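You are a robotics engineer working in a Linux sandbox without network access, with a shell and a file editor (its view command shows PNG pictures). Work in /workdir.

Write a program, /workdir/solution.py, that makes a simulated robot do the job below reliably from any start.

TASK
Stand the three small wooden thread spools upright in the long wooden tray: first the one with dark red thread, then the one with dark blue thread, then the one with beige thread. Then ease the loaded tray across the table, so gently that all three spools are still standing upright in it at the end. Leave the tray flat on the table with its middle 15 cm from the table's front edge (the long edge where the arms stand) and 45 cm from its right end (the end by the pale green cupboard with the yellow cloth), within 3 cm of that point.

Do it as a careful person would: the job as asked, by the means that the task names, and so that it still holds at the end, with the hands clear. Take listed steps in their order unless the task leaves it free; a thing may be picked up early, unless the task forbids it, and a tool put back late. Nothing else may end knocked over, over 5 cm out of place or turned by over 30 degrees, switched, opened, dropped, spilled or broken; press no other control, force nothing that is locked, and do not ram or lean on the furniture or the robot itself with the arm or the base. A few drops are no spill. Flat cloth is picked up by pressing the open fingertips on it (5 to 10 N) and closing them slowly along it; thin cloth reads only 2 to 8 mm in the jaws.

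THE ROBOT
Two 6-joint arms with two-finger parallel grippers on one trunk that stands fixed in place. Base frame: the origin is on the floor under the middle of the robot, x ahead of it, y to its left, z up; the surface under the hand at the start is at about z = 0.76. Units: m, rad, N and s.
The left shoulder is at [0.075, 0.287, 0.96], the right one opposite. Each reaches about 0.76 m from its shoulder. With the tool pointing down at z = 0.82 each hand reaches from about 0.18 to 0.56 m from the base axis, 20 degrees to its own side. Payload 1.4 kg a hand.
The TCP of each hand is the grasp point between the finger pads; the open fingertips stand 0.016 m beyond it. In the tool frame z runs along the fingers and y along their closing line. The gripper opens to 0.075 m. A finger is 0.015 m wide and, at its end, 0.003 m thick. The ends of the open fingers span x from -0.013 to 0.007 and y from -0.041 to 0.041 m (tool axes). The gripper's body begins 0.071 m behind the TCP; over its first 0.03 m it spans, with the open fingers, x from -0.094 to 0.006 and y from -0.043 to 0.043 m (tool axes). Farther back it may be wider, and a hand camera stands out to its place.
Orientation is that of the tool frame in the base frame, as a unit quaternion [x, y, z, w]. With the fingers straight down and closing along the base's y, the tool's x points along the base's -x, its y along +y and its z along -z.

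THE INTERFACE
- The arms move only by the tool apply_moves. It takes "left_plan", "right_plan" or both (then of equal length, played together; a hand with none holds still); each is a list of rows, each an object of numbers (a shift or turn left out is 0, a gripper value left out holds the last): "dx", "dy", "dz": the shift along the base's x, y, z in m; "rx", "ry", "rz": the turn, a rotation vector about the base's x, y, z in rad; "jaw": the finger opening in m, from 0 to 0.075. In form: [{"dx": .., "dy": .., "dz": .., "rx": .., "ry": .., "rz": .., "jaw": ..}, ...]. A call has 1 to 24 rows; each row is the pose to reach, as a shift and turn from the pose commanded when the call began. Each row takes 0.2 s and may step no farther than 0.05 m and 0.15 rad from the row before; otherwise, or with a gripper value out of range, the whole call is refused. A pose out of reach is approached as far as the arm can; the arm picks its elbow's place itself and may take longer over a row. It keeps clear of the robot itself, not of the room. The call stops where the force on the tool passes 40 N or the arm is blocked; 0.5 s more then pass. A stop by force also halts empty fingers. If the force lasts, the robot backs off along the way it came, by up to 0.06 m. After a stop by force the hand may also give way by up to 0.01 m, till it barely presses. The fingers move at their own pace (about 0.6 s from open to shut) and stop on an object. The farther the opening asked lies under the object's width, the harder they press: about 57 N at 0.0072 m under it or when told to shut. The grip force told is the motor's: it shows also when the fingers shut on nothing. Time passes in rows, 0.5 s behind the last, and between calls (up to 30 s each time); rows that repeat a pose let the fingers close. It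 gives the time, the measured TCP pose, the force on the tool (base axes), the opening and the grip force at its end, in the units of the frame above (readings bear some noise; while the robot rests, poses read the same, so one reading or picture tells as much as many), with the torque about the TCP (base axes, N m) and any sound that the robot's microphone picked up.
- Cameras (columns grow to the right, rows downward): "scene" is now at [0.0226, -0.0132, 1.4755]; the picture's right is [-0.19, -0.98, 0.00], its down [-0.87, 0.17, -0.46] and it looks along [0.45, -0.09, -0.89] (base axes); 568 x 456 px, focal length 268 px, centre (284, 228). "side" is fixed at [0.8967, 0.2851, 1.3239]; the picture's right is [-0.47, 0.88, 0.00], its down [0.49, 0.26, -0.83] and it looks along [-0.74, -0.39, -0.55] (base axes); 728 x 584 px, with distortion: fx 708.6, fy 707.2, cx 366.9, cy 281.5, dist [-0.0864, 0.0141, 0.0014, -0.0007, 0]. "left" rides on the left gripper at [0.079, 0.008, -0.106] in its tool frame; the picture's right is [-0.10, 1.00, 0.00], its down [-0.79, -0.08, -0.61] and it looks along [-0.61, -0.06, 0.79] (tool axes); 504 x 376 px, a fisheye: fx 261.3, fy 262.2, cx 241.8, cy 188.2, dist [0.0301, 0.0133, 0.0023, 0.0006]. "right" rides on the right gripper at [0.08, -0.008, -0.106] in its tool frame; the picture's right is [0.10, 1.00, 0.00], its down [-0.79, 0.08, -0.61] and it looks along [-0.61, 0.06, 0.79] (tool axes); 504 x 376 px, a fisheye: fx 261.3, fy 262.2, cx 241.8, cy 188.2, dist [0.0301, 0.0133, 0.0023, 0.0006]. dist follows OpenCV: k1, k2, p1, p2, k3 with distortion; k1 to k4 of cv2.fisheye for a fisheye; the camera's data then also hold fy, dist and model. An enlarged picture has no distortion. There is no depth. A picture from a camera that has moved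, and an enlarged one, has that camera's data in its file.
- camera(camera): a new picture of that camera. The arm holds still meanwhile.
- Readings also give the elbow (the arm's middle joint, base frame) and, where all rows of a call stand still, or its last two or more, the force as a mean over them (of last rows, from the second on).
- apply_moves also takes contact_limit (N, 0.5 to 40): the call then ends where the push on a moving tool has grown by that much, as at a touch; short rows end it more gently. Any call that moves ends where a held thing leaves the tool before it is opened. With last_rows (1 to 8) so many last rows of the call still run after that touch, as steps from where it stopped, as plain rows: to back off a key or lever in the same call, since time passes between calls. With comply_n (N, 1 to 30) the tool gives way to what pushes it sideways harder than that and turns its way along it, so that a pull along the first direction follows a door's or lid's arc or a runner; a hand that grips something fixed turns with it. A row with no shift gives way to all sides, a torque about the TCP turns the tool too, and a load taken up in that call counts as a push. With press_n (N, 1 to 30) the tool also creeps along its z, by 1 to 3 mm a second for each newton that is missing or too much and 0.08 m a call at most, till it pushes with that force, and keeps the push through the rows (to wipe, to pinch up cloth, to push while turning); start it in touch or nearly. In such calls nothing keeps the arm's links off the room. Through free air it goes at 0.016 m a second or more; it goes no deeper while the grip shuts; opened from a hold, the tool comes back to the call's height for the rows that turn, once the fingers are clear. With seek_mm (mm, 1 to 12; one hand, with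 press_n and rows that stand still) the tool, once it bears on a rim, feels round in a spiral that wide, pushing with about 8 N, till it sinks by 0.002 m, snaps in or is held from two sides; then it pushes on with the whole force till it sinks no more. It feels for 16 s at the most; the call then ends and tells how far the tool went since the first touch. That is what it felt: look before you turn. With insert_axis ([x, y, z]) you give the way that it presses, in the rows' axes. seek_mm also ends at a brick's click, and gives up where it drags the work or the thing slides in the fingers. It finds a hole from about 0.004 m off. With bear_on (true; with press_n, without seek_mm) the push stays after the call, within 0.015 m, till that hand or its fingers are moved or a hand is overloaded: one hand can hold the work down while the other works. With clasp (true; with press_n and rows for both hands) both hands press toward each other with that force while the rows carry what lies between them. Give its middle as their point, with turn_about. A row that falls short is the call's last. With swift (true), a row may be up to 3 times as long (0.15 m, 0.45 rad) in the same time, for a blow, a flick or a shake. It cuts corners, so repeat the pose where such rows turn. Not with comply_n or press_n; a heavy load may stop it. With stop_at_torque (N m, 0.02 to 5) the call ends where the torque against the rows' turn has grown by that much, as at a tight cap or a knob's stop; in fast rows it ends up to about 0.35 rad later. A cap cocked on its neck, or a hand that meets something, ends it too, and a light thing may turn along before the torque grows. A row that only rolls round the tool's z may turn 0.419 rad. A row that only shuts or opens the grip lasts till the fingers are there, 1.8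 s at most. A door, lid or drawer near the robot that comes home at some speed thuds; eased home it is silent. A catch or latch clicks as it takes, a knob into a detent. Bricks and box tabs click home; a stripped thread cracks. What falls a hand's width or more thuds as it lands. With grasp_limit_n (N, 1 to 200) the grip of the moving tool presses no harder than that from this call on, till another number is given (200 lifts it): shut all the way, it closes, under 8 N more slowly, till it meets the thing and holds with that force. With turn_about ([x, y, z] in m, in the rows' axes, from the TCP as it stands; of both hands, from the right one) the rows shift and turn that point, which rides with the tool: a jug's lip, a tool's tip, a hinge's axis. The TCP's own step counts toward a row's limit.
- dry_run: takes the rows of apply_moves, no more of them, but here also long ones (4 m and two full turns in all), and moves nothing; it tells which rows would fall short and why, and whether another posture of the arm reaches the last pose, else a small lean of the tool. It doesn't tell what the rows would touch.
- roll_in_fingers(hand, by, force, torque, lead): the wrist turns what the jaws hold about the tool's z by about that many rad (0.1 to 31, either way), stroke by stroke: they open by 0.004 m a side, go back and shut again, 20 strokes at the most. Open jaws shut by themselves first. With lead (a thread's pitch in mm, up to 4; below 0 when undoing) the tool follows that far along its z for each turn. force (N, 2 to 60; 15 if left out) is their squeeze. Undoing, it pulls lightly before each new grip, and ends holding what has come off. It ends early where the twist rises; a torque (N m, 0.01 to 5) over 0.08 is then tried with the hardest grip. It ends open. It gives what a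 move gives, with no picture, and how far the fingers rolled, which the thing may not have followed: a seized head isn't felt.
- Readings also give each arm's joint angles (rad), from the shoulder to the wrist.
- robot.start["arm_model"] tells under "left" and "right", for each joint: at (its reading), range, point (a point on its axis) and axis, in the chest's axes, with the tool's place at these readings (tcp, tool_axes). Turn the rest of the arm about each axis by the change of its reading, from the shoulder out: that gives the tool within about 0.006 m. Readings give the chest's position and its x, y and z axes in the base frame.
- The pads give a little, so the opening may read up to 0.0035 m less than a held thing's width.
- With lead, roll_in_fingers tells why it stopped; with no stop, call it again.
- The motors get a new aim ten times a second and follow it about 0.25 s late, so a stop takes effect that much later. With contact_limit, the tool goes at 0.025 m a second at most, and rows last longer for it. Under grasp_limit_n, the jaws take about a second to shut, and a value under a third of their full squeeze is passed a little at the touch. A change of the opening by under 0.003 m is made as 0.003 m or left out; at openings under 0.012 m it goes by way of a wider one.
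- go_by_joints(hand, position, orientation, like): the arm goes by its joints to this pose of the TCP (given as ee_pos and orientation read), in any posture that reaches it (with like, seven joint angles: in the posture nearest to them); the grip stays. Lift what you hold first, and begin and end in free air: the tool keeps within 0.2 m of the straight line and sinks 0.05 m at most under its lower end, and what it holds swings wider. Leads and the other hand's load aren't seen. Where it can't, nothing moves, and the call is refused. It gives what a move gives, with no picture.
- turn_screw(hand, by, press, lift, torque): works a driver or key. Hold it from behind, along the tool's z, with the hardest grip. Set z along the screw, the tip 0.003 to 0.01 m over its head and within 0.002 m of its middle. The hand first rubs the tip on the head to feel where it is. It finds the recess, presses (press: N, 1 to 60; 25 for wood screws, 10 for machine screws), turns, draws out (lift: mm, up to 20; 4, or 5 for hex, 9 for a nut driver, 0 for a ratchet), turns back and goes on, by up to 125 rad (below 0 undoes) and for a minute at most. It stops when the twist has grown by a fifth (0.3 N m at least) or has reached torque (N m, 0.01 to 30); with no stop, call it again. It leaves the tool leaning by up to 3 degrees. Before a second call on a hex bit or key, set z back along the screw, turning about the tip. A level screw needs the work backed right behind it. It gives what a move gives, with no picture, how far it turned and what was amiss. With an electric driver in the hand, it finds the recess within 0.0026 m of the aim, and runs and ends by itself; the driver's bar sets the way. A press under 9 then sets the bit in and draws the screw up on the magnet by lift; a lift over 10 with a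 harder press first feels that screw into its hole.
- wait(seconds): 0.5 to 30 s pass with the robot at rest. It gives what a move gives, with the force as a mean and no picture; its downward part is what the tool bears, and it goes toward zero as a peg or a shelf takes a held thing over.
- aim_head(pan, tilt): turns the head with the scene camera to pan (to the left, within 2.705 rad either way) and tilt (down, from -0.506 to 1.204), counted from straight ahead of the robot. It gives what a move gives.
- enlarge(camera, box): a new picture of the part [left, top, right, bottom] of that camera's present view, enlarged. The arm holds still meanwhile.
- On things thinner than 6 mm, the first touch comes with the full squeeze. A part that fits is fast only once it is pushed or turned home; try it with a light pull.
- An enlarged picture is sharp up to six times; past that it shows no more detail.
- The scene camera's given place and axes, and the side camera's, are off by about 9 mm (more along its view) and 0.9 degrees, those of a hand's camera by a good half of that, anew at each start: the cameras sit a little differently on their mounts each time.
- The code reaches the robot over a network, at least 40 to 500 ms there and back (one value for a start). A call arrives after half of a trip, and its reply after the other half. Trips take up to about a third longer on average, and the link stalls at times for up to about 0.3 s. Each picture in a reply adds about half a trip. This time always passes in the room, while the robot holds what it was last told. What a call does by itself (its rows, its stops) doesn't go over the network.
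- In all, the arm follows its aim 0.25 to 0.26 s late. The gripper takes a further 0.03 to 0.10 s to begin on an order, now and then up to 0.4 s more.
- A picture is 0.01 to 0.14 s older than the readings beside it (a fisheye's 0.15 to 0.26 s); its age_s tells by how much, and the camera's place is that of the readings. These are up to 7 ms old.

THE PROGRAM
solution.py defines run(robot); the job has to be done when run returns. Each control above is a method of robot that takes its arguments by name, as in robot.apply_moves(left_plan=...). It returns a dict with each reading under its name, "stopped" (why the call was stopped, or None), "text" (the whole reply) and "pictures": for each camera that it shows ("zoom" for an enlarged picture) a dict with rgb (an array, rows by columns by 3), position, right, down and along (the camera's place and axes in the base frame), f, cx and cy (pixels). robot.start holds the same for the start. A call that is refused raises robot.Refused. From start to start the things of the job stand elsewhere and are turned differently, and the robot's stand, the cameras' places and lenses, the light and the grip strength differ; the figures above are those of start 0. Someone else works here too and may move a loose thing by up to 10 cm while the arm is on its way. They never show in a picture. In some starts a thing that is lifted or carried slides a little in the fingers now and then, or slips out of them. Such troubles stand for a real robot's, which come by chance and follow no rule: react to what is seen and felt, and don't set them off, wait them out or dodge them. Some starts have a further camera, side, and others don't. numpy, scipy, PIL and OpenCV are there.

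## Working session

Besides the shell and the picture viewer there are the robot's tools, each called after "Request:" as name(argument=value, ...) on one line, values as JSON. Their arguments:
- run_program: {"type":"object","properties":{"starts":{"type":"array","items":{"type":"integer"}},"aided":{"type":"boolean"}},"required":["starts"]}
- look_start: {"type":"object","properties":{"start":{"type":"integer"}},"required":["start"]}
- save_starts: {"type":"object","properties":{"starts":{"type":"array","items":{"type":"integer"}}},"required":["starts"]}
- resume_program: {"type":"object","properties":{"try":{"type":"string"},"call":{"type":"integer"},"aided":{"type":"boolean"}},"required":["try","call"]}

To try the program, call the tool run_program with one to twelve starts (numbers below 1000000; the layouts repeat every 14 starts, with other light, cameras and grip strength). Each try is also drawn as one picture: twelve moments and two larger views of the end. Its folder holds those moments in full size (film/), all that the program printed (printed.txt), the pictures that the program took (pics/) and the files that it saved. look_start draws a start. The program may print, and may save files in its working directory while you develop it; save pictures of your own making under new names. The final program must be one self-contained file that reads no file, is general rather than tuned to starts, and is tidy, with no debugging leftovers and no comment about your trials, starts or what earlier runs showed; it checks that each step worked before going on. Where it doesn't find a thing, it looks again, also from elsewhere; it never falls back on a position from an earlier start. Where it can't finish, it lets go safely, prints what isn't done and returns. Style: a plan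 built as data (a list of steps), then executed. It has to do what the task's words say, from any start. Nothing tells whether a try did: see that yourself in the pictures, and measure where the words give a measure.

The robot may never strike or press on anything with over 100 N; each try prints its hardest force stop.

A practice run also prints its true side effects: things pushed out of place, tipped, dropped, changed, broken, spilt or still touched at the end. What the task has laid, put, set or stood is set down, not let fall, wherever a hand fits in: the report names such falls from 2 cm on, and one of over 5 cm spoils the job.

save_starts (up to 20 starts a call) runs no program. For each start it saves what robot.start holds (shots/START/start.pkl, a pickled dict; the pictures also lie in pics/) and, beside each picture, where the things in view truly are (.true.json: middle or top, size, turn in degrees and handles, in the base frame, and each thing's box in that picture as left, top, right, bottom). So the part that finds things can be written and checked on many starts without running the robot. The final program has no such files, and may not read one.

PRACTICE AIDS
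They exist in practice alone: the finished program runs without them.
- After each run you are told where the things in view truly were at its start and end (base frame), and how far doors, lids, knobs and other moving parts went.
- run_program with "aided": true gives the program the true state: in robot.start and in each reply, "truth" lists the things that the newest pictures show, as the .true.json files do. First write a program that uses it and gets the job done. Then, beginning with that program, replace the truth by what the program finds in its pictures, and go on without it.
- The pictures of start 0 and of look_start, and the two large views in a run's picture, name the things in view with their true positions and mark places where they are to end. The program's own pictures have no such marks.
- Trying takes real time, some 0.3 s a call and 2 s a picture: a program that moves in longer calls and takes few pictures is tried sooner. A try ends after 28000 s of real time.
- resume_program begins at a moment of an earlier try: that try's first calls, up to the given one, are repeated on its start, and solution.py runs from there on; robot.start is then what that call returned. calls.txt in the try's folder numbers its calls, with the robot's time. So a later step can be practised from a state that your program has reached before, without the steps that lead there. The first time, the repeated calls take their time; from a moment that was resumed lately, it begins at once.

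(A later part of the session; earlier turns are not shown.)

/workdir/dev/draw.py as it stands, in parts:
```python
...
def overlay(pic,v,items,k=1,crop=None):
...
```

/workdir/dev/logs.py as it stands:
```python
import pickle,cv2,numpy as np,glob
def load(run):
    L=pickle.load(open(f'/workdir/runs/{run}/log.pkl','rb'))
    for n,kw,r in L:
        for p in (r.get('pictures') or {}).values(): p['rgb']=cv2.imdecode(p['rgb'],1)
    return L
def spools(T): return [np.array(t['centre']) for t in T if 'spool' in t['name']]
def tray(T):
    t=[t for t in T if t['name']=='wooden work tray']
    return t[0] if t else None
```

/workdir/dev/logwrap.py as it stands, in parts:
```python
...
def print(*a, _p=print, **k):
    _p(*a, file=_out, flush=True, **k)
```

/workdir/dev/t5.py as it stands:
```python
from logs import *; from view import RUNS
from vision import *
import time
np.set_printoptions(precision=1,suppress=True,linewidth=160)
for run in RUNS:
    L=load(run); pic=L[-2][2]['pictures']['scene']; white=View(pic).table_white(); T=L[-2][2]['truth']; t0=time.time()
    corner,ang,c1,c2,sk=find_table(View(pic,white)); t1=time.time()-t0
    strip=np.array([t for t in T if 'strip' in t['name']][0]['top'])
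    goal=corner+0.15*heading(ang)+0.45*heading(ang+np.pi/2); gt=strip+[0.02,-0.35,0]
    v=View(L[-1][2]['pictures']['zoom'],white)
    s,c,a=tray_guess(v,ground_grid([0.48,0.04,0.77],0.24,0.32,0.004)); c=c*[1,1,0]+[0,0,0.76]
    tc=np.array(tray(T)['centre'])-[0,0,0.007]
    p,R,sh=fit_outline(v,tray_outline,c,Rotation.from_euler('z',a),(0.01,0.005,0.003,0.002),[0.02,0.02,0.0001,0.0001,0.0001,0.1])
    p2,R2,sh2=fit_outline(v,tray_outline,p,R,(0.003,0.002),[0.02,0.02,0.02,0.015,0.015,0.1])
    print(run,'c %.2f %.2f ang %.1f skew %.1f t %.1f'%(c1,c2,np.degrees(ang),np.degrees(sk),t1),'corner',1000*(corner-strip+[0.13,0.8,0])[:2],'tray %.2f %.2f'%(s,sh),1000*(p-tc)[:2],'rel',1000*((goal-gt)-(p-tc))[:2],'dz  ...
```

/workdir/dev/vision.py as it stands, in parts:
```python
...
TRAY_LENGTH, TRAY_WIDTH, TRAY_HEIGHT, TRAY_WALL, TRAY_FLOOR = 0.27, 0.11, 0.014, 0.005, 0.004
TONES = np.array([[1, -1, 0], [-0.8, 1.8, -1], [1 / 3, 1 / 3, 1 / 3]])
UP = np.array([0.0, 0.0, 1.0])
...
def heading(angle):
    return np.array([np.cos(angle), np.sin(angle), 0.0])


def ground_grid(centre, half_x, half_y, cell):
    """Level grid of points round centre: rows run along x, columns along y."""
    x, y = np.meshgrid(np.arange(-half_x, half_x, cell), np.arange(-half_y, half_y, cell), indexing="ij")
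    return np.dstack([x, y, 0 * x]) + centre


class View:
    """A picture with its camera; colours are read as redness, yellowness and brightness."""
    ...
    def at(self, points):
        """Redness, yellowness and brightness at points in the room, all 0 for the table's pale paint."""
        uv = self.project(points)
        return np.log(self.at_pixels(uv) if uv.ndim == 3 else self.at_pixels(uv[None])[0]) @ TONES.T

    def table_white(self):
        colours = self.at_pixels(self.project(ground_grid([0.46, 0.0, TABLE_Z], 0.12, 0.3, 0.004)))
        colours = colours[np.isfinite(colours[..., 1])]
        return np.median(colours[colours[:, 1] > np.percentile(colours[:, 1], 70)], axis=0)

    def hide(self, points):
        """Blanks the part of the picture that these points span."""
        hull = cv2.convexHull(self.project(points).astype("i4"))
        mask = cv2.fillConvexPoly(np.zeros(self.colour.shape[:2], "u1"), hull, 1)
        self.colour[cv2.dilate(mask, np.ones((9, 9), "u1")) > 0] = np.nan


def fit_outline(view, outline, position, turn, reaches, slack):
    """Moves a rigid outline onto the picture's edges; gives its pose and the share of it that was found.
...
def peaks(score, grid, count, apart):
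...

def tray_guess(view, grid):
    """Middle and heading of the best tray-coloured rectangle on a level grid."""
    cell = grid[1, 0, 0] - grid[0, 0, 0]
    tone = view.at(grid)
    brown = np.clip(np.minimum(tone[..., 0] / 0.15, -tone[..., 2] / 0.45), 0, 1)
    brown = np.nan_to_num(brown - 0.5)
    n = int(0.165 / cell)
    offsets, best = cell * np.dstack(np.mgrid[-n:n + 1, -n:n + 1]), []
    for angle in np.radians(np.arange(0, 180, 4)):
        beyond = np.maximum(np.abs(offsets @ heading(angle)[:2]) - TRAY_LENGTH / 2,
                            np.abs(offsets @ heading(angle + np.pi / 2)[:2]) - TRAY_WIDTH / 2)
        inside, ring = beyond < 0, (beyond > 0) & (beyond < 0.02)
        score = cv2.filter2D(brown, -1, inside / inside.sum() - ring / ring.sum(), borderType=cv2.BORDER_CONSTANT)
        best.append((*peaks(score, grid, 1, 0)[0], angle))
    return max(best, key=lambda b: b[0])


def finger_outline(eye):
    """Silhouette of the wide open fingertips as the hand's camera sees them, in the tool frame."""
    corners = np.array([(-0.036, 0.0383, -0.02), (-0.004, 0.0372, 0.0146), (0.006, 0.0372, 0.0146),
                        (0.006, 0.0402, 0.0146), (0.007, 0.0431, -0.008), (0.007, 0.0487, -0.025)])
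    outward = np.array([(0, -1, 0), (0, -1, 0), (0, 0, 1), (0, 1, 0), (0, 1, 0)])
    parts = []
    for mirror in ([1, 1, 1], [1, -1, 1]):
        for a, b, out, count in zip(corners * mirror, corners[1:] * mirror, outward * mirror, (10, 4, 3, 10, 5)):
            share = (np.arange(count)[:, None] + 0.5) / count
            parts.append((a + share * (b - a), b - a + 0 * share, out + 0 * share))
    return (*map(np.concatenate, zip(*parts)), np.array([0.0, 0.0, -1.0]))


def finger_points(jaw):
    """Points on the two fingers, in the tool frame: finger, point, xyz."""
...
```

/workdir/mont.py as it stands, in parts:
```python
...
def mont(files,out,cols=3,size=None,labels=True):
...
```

View /workdir/start0/pics/000_side.png

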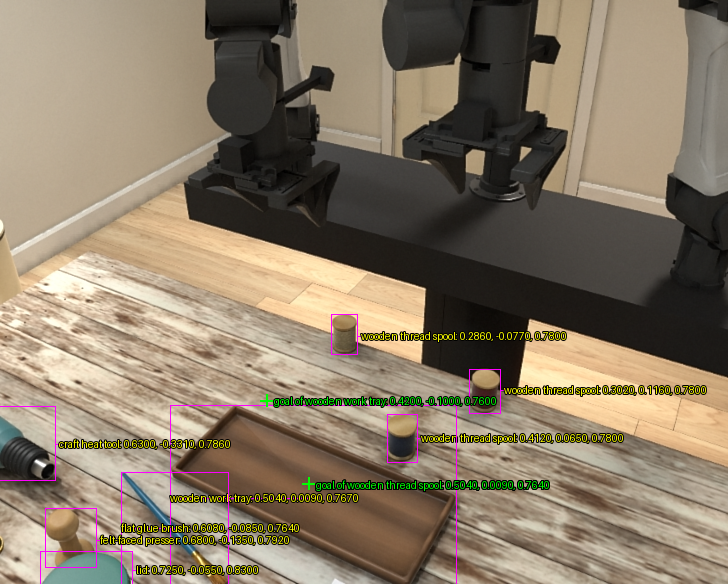

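```bash
cd /workdir/dev; cat > t6.py <<'E'
from logs import *; from draw import *
L=load('006_start4')
ims=[L[3][2]['pictures']['scene']['rgb'],L[4][2]['pictures']['zoom']['rgb'],L[-1][2]['pictures']['zoom']['rgb']]
mont(ims,'/tmp/a.png',3)
ims=[r['pictures'][kw['camera']]['rgb'] for n,kw,r in L if n=='camera' and kw['camera']!='scene']
print(len(ims))
mont(ims[9:18]+ims[-5:],'/tmp/b.png',5,0.7)
E
python3 t6.py
```

```text
32
```

View /tmp/a.png

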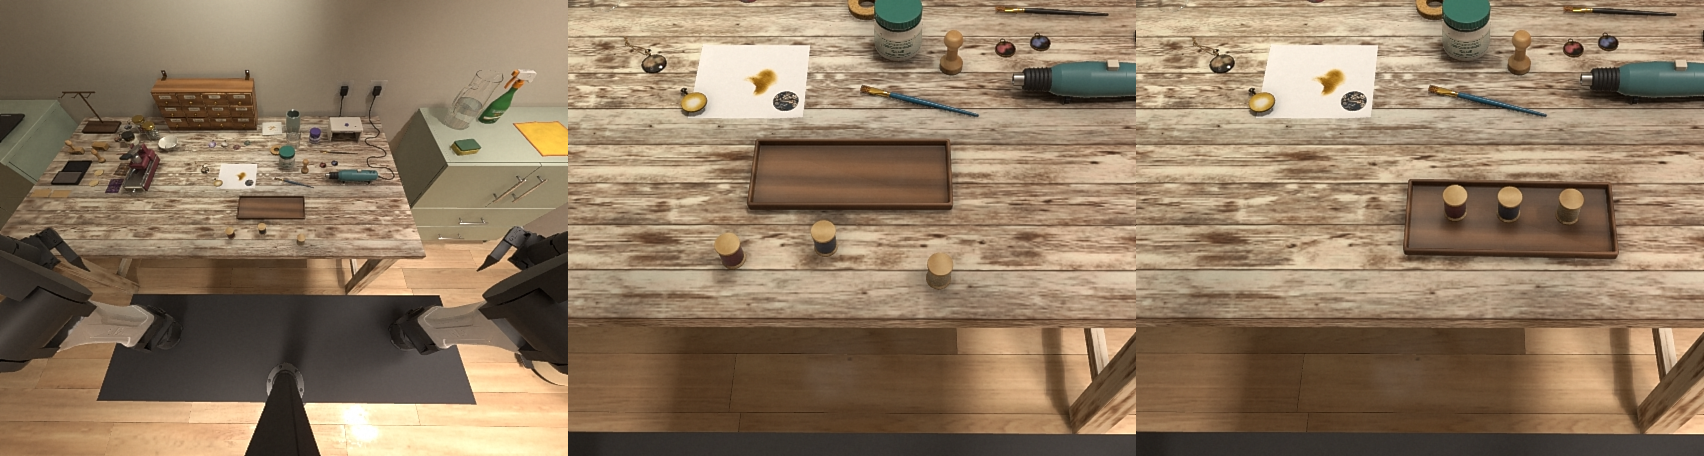

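View /tmp/b.png

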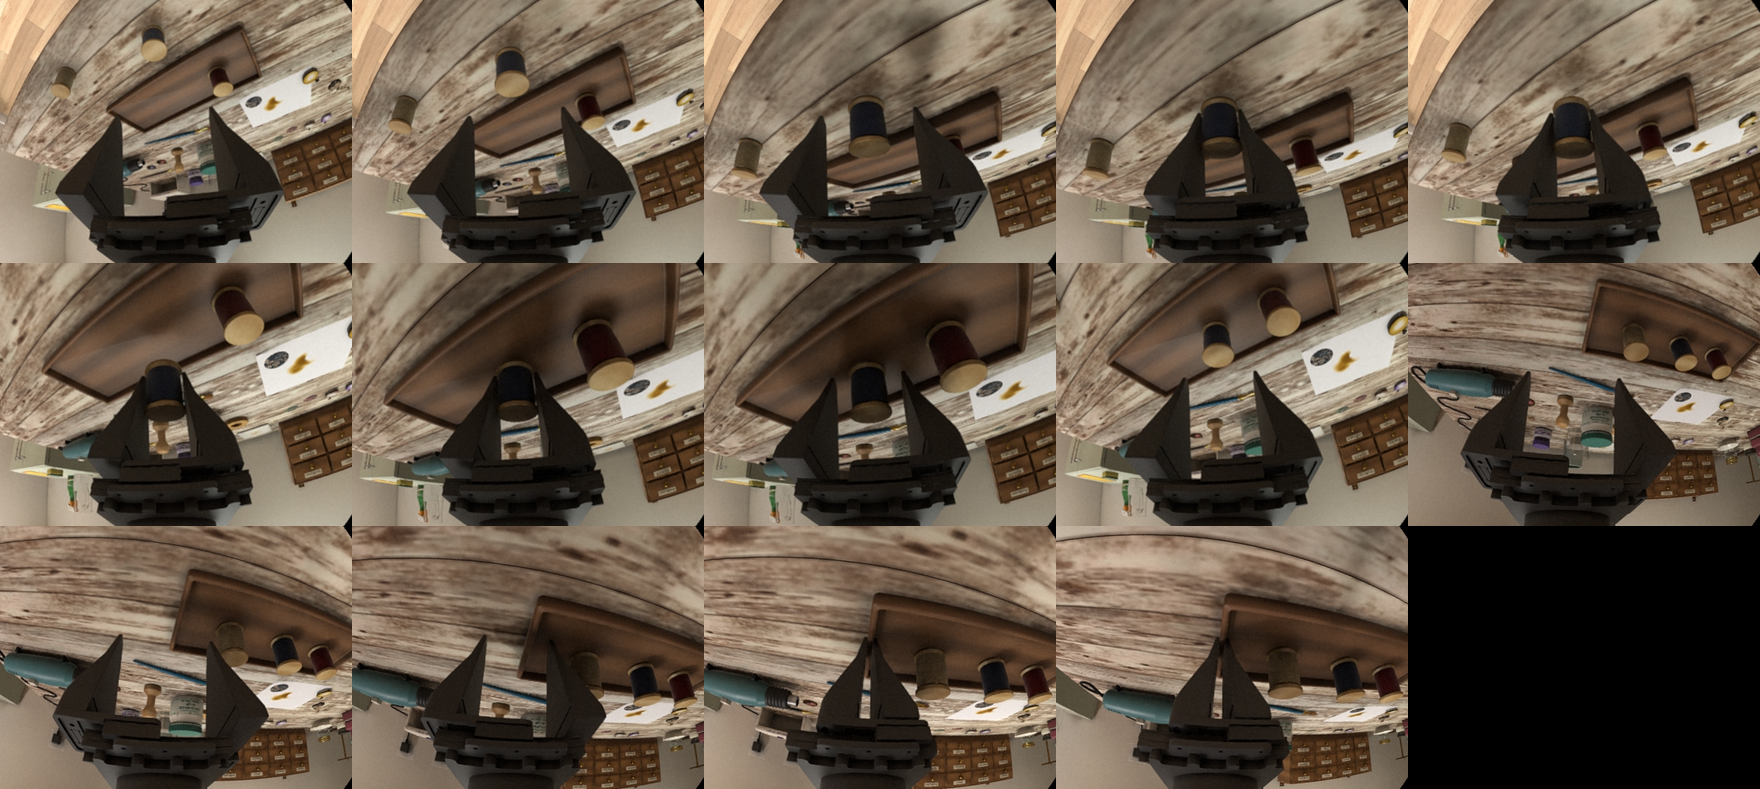

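```bash
cd /workdir/dev; python3 t5.py; cat > t6.py <<'E'
from logs import *; from draw import *; from view import RUNS
from vision import *
ims=[]
for run in RUNS:
    L=load(run); pic=L[-2][2]['pictures']['scene']; white=View(pic).table_white(); T=L[-2][2]['truth']
    pic=L[-1][2]['pictures']['zoom']; v=View(pic,white)
    s,c,a=tray_guess(v,ground_grid([0.48,0.04,0.77],0.24,0.32,0.004)); c=c*[1,1,0]+[0,0,0.76]
    p,R,sh=fit_outline(v,tray_outline,c,Rotation.from_euler('z',a),(0.01,0.005,0.003,0.002),[0.02,0.02,0.0001,0.0001,0.0001,0.1])
    ims.append(overlay(pic,v,[(tray_outline,p,R)],2,(p,270,130)))
mont(ims[:12],'/tmp/a.png',3)
E
python3 t6.py
```

```text
005_start0 c 1.12 0.40 ang 0.8 skew 0.5 t 0.9 corner [10.1 -4.4] tray 0.48 0.91 [-2.7  6.9] rel [ 7.  -9.3] dz -5.7
006_start1 c 1.19 0.44 ang 0.2 skew 0.2 t 0.9 corner [  1.  -20.6] tray 0.39 0.99 [ -4.7 -10.4] rel [ 3.8 -9.6] dz -3.1
006_start2 c 1.04 0.36 ang 1.0 skew 0.8 t 0.8 corner [21.3  1.1] tray 0.51 0.74 [ 4.8 -2.2] rel [8.7 5.8] dz -8.8
006_start3 c 1.05 0.39 ang 0.0 skew 0.8 t 0.8 corner [ 5. 12.] tray 0.48 0.62 [-9.8  4.3] rel [14.8  7.7] dz -6.9
006_start4 c 0.99 0.34 ang -0.2 skew 0.8 t 0.8 corner [10.4 -3.4] tray 0.49 0.64 [-1.2 -5.5] rel [13.6  1.5] dz -7.5
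006_start5 c 1.18 0.44 ang 0.8 skew -0.5 t 0.9 corner [16.4  5.7] tray 0.47 0.83 [12.9  0.1] rel [-2.4  7.6] dz -4.0
006_start6 c 1.12 0.34 ang 1.2 skew 1.0 t 0.9 corner [17.8 -1.8] tray 0.42 0.97 [-4.7  7.7] rel [12.7 -6.3] dz 1.2
006_start7 c 1.03 0.32 ang 0.0 skew 0.2 t 0.8 corner [ 12.3 -30. ] tray 0.47 0.98 [  9.3 -15.5] rel [  3.  -14.5] dz 0.6
006_start8 c 1.08 0.43 ang -0.2 skew 0.8 t 0.8 corner [-1.4 22.9] tray 0.49 0.69 [-13.9  16.2] rel [14.4  6. ] dz -3.6
006_start9 c 1.16 0.39 ang 0.2 skew 0.5 t 0.8 corner [-8.2  3.2] tray 0.44 0.68 [-18.5   2.3] rel [8.3 1.5] dz -7.7
005_start10 c 1.17 0.46 ang 1.2 skew 0.2 t 0.8 corner [13.4 -5.8] tray 0.50 0.83 [ 2.1 11. ] rel [  1.4 -13.6] dz 6.2
006_start11 c 1.13 0.45 ang 0.0 skew -0.5 t 0.9 corner [ 7.1 -8. ] tray 0.43 0.66 [-10.4   0.8] rel [17.6 -8.8] dz 2.4
006_start12 c 1.19 0.44 ang -0.8 skew 0.2 t 1.0 corner [ 1.4 20.4] tray 0.44 0.93 [ 2.8 14.4] rel [4.5 4. ] dz -0.1
006_start13 c 1.16 0.45 ang 0.0 skew 0.8 t 0.9 corner [12.3 16. ] tray 0.51 0.64 [2.7 8.7] rel [9.6 7.3] dz -7.5
```

View /tmp/a.png

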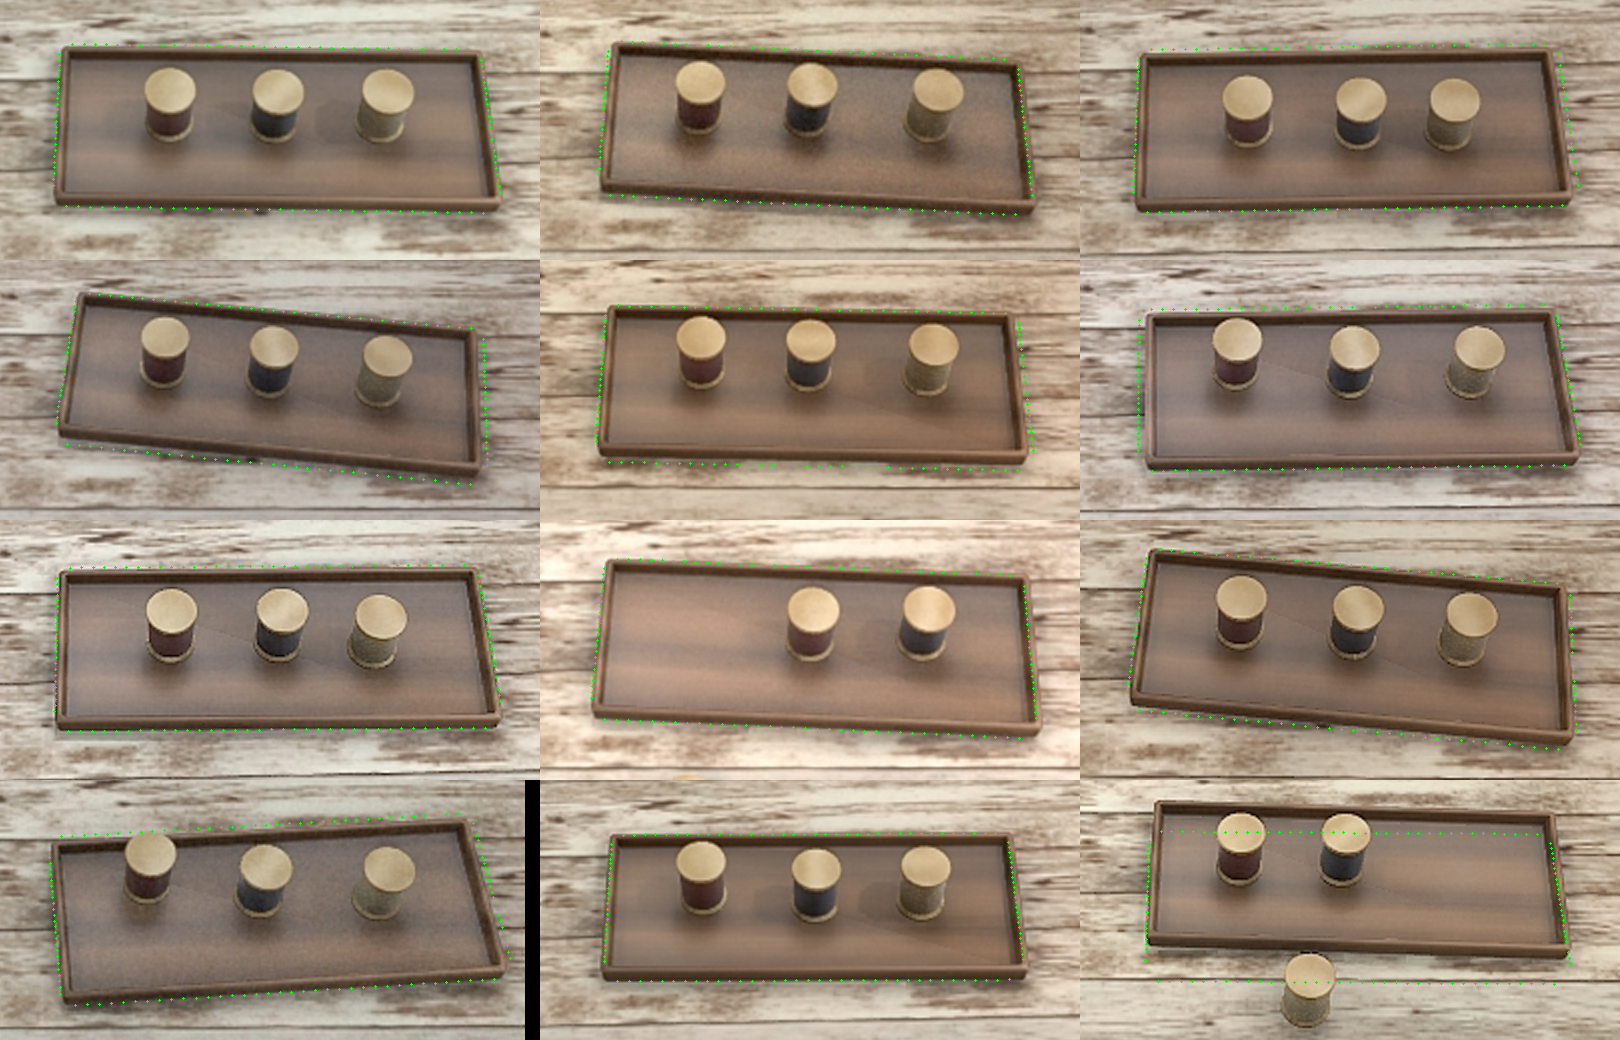

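```bash
cd /workdir/dev; python3 - <<'E'
s=open('vision.py').read()
a=s.index('def tray_guess'); b=s.index('def finger_outline')
new='''def tray_guess(view, grid, angles):
    """Score, middle and heading of the best tray-coloured rectangle on a level grid."""
    cell = grid[1, 0, 0] - grid[0, 0, 0]
    tone = view.at(grid)
    brown = np.clip(tone[..., 0] / 0.2, 0, 1) * np.clip(-tone[..., 2] / 0.7, 0, 1)
    brown = np.nan_to_num(brown - 0.4)
    n = int(0.165 / cell)
    offsets, best = cell * np.dstack(np.mgrid[-n:n + 1, -n:n + 1]), []
    for angle in angles:
        beyond = np.maximum(np.abs(offsets @ heading(angle)[:2]) - TRAY_LENGTH / 2,
                            np.abs(offsets @ heading(angle + np.pi / 2)[:2]) - TRAY_WIDTH / 2)
        inside = np.where(beyond < 0, 0.15 + np.exp(beyond / 0.008), 0)
        ring = np.where(beyond > 0, np.exp(-beyond / 0.01), 0)
        score = cv2.filter2D(brown, -1, inside / inside.sum() - ring / ring.sum(), borderType=cv2.BORDER_CONSTANT)
        best.append((*peaks(score, grid, 1, 0)[0], angle))
    return max(best, key=lambda b: b[0])


'''
open('vision.py','w').write(s[:a]+new+s[b:])
E
cat > t6.py <<'E'
from logs import *; from draw import *; from view import RUNS
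from vision import *
import time
np.set_printoptions(precision=1,suppress=True,linewidth=160)
ims=[]
for run in RUNS:
    L=load(run); line=run
    for a_,b_ in ((3,4),(-2,-1)):
        pic=L[a_][2]['pictures']['scene']; white=View(pic).table_white(); T=L[a_][2]['truth']
        pic=L[b_][2]['pictures']['zoom']; v=View(pic,white); t0=time.time()
        s,c,a=tray_guess(v,ground_grid([0.48,0.04,0.768],0.24,0.32,0.004),np.radians(np.arange(0,180,3))); c=c*[1,1,0]+[0,0,0.76]
        p,R,sh=fit_outline(v,tray_outline,c,Rotation.from_euler('z',a),(0.01,0.005,0.003,0.002),[0.02,0.02,0.02,0.01,0.01,0.1])
        tc=np.array(tray(T)['centre'])-[0,0,0.007]
        line+=' | %.2f %.2f %s %s %.1f'%(s,sh,1000*(p-c),1000*(p-tc),time.time()-t0)
    print(line)
    ims.append(overlay(pic,v,[(tray_outline,p,R)],2,(p,270,130)))
mont(ims[:12],'/tmp/a.png',3)
E
python3 t6.py
```

```text
005_start0 | 0.55 0.97 [-1.2 -0.1 -0.4] [-5.2  6.9 -0.4] 0.2 | 0.43 0.97 [ 2.2  0.3 -5.7] [ 0.2  7.3 -5.7] 0.2
006_start1 | 0.52 0.89 [-3.9  0.   4.2] [ -6.9 -12.    4.2] 0.2 | 0.39 0.96 [ 0.2  3.9 -3.4] [ -2.8 -11.1  -3.4] 0.2
006_start2 | 0.61 0.96 [ 5.3 -1.7 -8.2] [ 5.3 -1.7 -8.2] 0.2 | 0.48 0.94 [ 10.4   3.  -18.5] [ 13.4  -0.  -18.5] 0.2
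006_start3 | 0.57 0.85 [ 5.6 -0.6 -8.2] [-3.4  4.4 -8.2] 0.2 | 0.50 0.97 [ 12.6  -1.1 -20.2] [  5.6   4.9 -20.2] 0.2
006_start4 | 0.51 0.95 [ 6.  -0.  -9.8] [ 6.  -6.  -9.8] 0.2 | 0.46 1.00 [  9.1   1.8 -17. ] [ 11.1  -4.2 -17. ] 0.2
006_start5 | 0.57 0.82 [ 0.6  0.  -6.8] [ 9.6 -3.  -6.8] 0.2 | 0.42 0.94 [ 11.4  -6.4 -21.6] [ 23.4  -7.4 -21.6] 0.2
006_start6 | 0.50 0.98 [  7.7   0.7 -10. ] [ -2.3   9.7 -10. ] 0.2 | 0.42 0.98 [ 3.4  1.3 -9. ] [-0.6  8.3 -9. ] 0.2
006_start7 | 0.53 0.97 [ 0.6  1.6 -5.2] [ 13.6 -13.4  -5.2] 0.2 | 0.42 0.99 [0.9 2.6 0.7] [  8.9 -15.4   0.7] 0.2
006_start8 | 0.61 0.98 [  6.5   3.1 -13.1] [ -3.5  19.1 -13.1] 0.2 | 0.51 0.94 [  7.6   0.6 -14.3] [ -4.4  16.6 -14.3] 0.2
006_start9 | 0.58 0.87 [ 2.5 -0.3 -6.5] [-21.5   1.7  -6.5] 0.2 | 0.43 0.84 [  8.9  -0.2 -17. ] [-11.1   1.8 -17. ] 0.2
005_start10 | 0.52 0.99 [-3.3 -2.   1.4] [-2.3 12.   1.4] 0.2 | 0.42 1.00 [-8.1  3.7  6.3] [-2.1 12.7  6.3] 0.2
006_start11 | 0.46 0.98 [-0.7  3.5 -1.2] [13.3  2.5 -1.2] 0.2 | 0.35 0.99 [-4.2  2.2  1.2] [10.8  0.2  1.2] 0.2
006_start12 | 0.55 0.92 [-2.6 -1.   3.8] [ 1.4 13.   3.8] 0.2 | 0.39 0.93 [ 2.4  0.1 -9.7] [ 7.4 15.1 -9.7] 0.2
006_start13 | 0.59 0.97 [ 1.4 -1.2 -6.4] [ 3.4  8.8 -6.4] 0.2 | 0.47 0.98 [ 4.8 -0.3 -7.7] [ 6.8  9.7 -7.7] 0.2
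```

```bash
cd /workdir/dev; cat > t7.py <<'E'
from logs import *; from draw import *; from view import RUNS
from vision import *
import pickle
np.set_printoptions(precision=1,suppress=True,linewidth=160)
data=[]; ims=[]
for run in RUNS:
    L=load(run); S=L[0][2]; cal={}
    for a_,b_ in ((3,4),(-2,-1)):
        pic=L[a_][2]['pictures']['scene']; white=View(pic).table_white(); T=L[a_][2]['truth']
        pic=L[b_][2]['pictures']['zoom']; v=View(pic,white)
        s,c,a=tray_guess(v,ground_grid([0.48,0.04,0.768],0.24,0.32,0.004),np.radians(np.arange(0,180,3))); c=c*[1,1,0]+[0,0,0.76]
        p,R,sh=fit_outline(v,tray_outline,c,Rotation.from_euler('z',a),(0.01,0.005,0.003,0.002),[0.02,0.02,0.02,0.01,0.01,0.1])
        data.append(['head',run,v,p,R,np.array(tray(T)['centre'])-[0,0,0.007]])
    for h in ('left','right'):
        w=View(S['pictures'][h]).table_white(); v=View(S['pictures'][h],w); t=np.array(S[h+'_ee_pos']); R=Rotation.from_quat(S[h+'_orientation'])
        p,Q,sh=fit_outline(v,finger_outline,t,R,(0.014,0.007,0.003,0.002),[0.006]*3+[0.001]*3); cal[h]=(w,R.inv().apply(t-p))
    for i,(n,kw,r) in enumerate(L):
        if 'left_ee_pos' in r: st=r
        if r.get('truth') and tray(r['truth']): T=tray(r['truth'])
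        h=kw.get('camera')
        if h in('left','right') and n=='camera':
            t=np.array(st[h+'_ee_pos']); R=Rotation.from_quat(st[h+'_orientation']); jaw=st[h+'_grip_width']; pic=r['pictures'][h]
            tc=np.array(T['centre'])-[0,0,0.007]
            d=t-tc
            if not(abs(d[0])<0.03 and abs(d[1])<0.15): continue
            v=View(pic,View(pic).table_white(),R.apply(cal[h][1]))
            for f in finger_points(jaw): v.hide(t+R.apply(f))
            v.hide(t+R.apply([[x,y,-0.052] for x in(-0.094,0.007) for y in(-0.06,0.06)]+[[0.007,y,-0.08] for y in(-0.06,0.06)]))
            if 0.02<jaw<0.06: v.hide(t+R.apply([-0.012,0,-0.0125])+[r_*heading(a)-z*UP for r_ in(0.017,) for a in np.arange(0,6.28,0.5) for z in(0,0.04)])
            s,c,a=tray_guess(v,ground_grid(tc+[0,0,0.008],0.2,0.2,0.004),np.radians(np.arange(72,110,3))); c=c*[1,1,0]+[0,0,0.76]
            p,Q,sh=fit_outline(v,tray_outline,c,Rotation.from_euler('z',a),(0.012,0.008,0.005,0.003,0.002),[0.02,0.02,0.01,0.05,0.05,0.1])
            stage=('end' if d[1]<-0.11 else 'slot')+('_hi' if d[2]>0.09 else '_mid' if d[2]>0.045 else '_lo')
            data.append([stage,run,v,p,Q,tc,t,s,sh,c,pic])
            if sh<0.6 or np.linalg.norm(p-tc)>0.025: ims.append(overlay(pic,v,[(tray_outline,p,Q)],1))
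for st in sorted({d[0] for d in data}-{'head'}):
    A=np.array([np.r_[100*d[7],100*d[8],1000*(d[3]-d[5]),1000*(d[3]-d[9])[:2]] for d in data if d[0]==st])
    print(st,len(A),'mean',A.mean(0),'sd',A.std(0),'min',A.min(0),'max',A.max(0))
print(len(ims)); mont(ims[:12],'/tmp/a.png',4,0.8)
for d in data: d[2].colour=d[2].colour.astype('f2')
pickle.dump([d[:10] for d in data],open('/tmp/tray.pkl','wb'))
E
python3 t7.py
```

```text
end_hi 14 mean [44.5 88.2  3.6  6.8  2.1 -6.1  0.5] sd [10.2 11.4 10.   8.9  5.   5.9  2. ] min [ 33.1  52.5  -7.9  -5.2  -6.9 -14.2  -3.1] max [67.4 97.6 31.6 29.4  9.3  4.6  4.7]
end_lo 42 mean [26.6 48.2  3.2  2.1  3.6 -3.7  2.7] sd [ 4.1 13.3 13.  28.1  3.9  6.8  4.3] min [ 17.8  28.9 -17.3 -37.2  -4.1 -23.9  -8.9] max [34.7 81.2 38.4 79.2 10.1  7.5 11.4]
end_mid 14 mean [39.3 79.4  1.4  5.9  3.3 -0.6  0.8] sd [ 8.2 10.4  4.7  6.1  5.9  4.3  1.3] min [28.3 56.2 -5.5 -5.3 -6.7 -9.9 -1.7] max [57.9 89.6 13.9 16.8 13.9  7.4  2.9]
slot_hi 34 mean [31.1 85.6  6.1 -4.7  1.2 -1.5  4.3] sd [ 9.2 12.1 21.1 12.3  3.5  3.9  7. ] min [ 13.3  49.3  -7.3 -48.3  -5.5  -9.7 -12.6] max [ 54.2  98.8 123.5  17.1   9.    7.5  19.3]
slot_lo 84 mean [31.  72.   1.1 -3.7  1.1 -0.1  3.5] sd [ 7.2 14.7  4.9 16.9  4.6  3.9  7.8] min [ 14.6  37.1  -7.5 -49.9  -9.4 -10.9 -15.3] max [51.5 97.3 21.6 60.7 13.1  8.9 22.3]
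slot_mid 50 mean [31.6 79.   2.3 -4.5  1.5 -2.9  5. ] sd [ 8.4 13.8  6.3 15.5  3.6  3.6 10.7] min [ 14.1  49.1  -6.3 -45.   -7.1 -13.3 -31.8] max [57.7 98.2 24.1 38.9 12.1  5.4 33.7]
71
```

View /tmp/a.png

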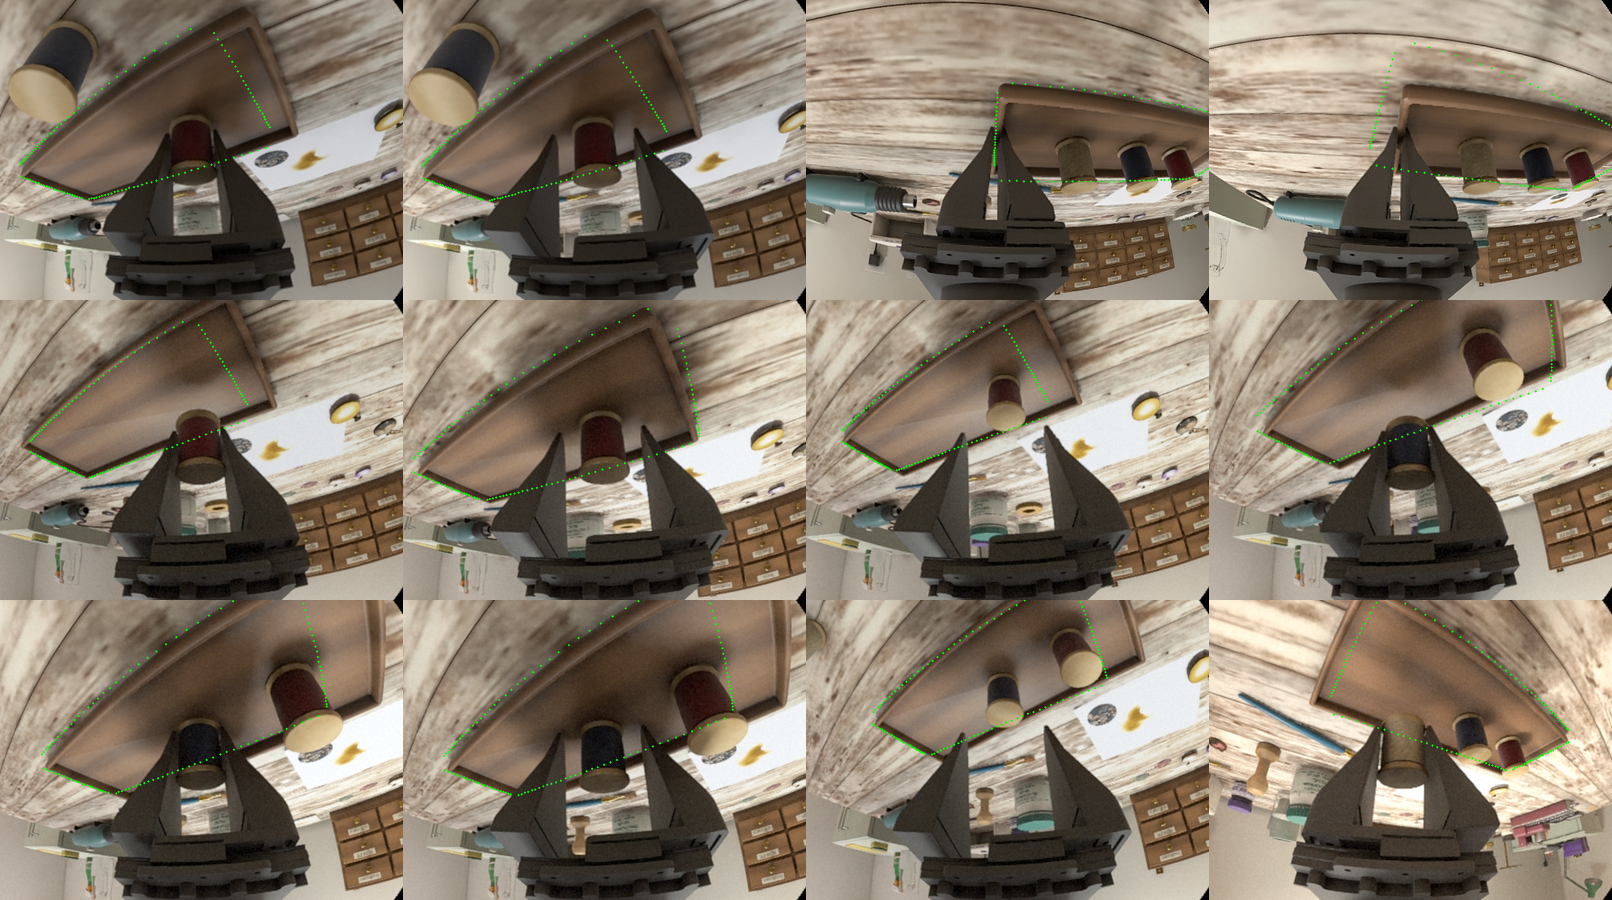

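```bash
cd /workdir/dev; cat > t8.py <<'E'
from logs import *; from draw import *
from vision import *
import pickle
data=pickle.load(open('/tmp/tray.pkl','rb'))
D=[d for d in data if d[0] in('slot_mid','end_mid')]
ims=[]
for d in D[::6]:
    v=d[2]; c=v.colour.astype('f4'); t=np.nan_to_num(np.log(c)@TONES.T)
    rgb=(np.clip(np.nan_to_num(c),0,1.3)/1.3)**0.8*255
    ims+= [rgb.astype('u1'),np.dstack([np.clip(t[...,0]/0.45*255,0,255)]*3).astype('u1')]
mont(ims[:20],'/tmp/a.png',4,0.8)
E
python3 t8.py
```

```text
(no output)
```

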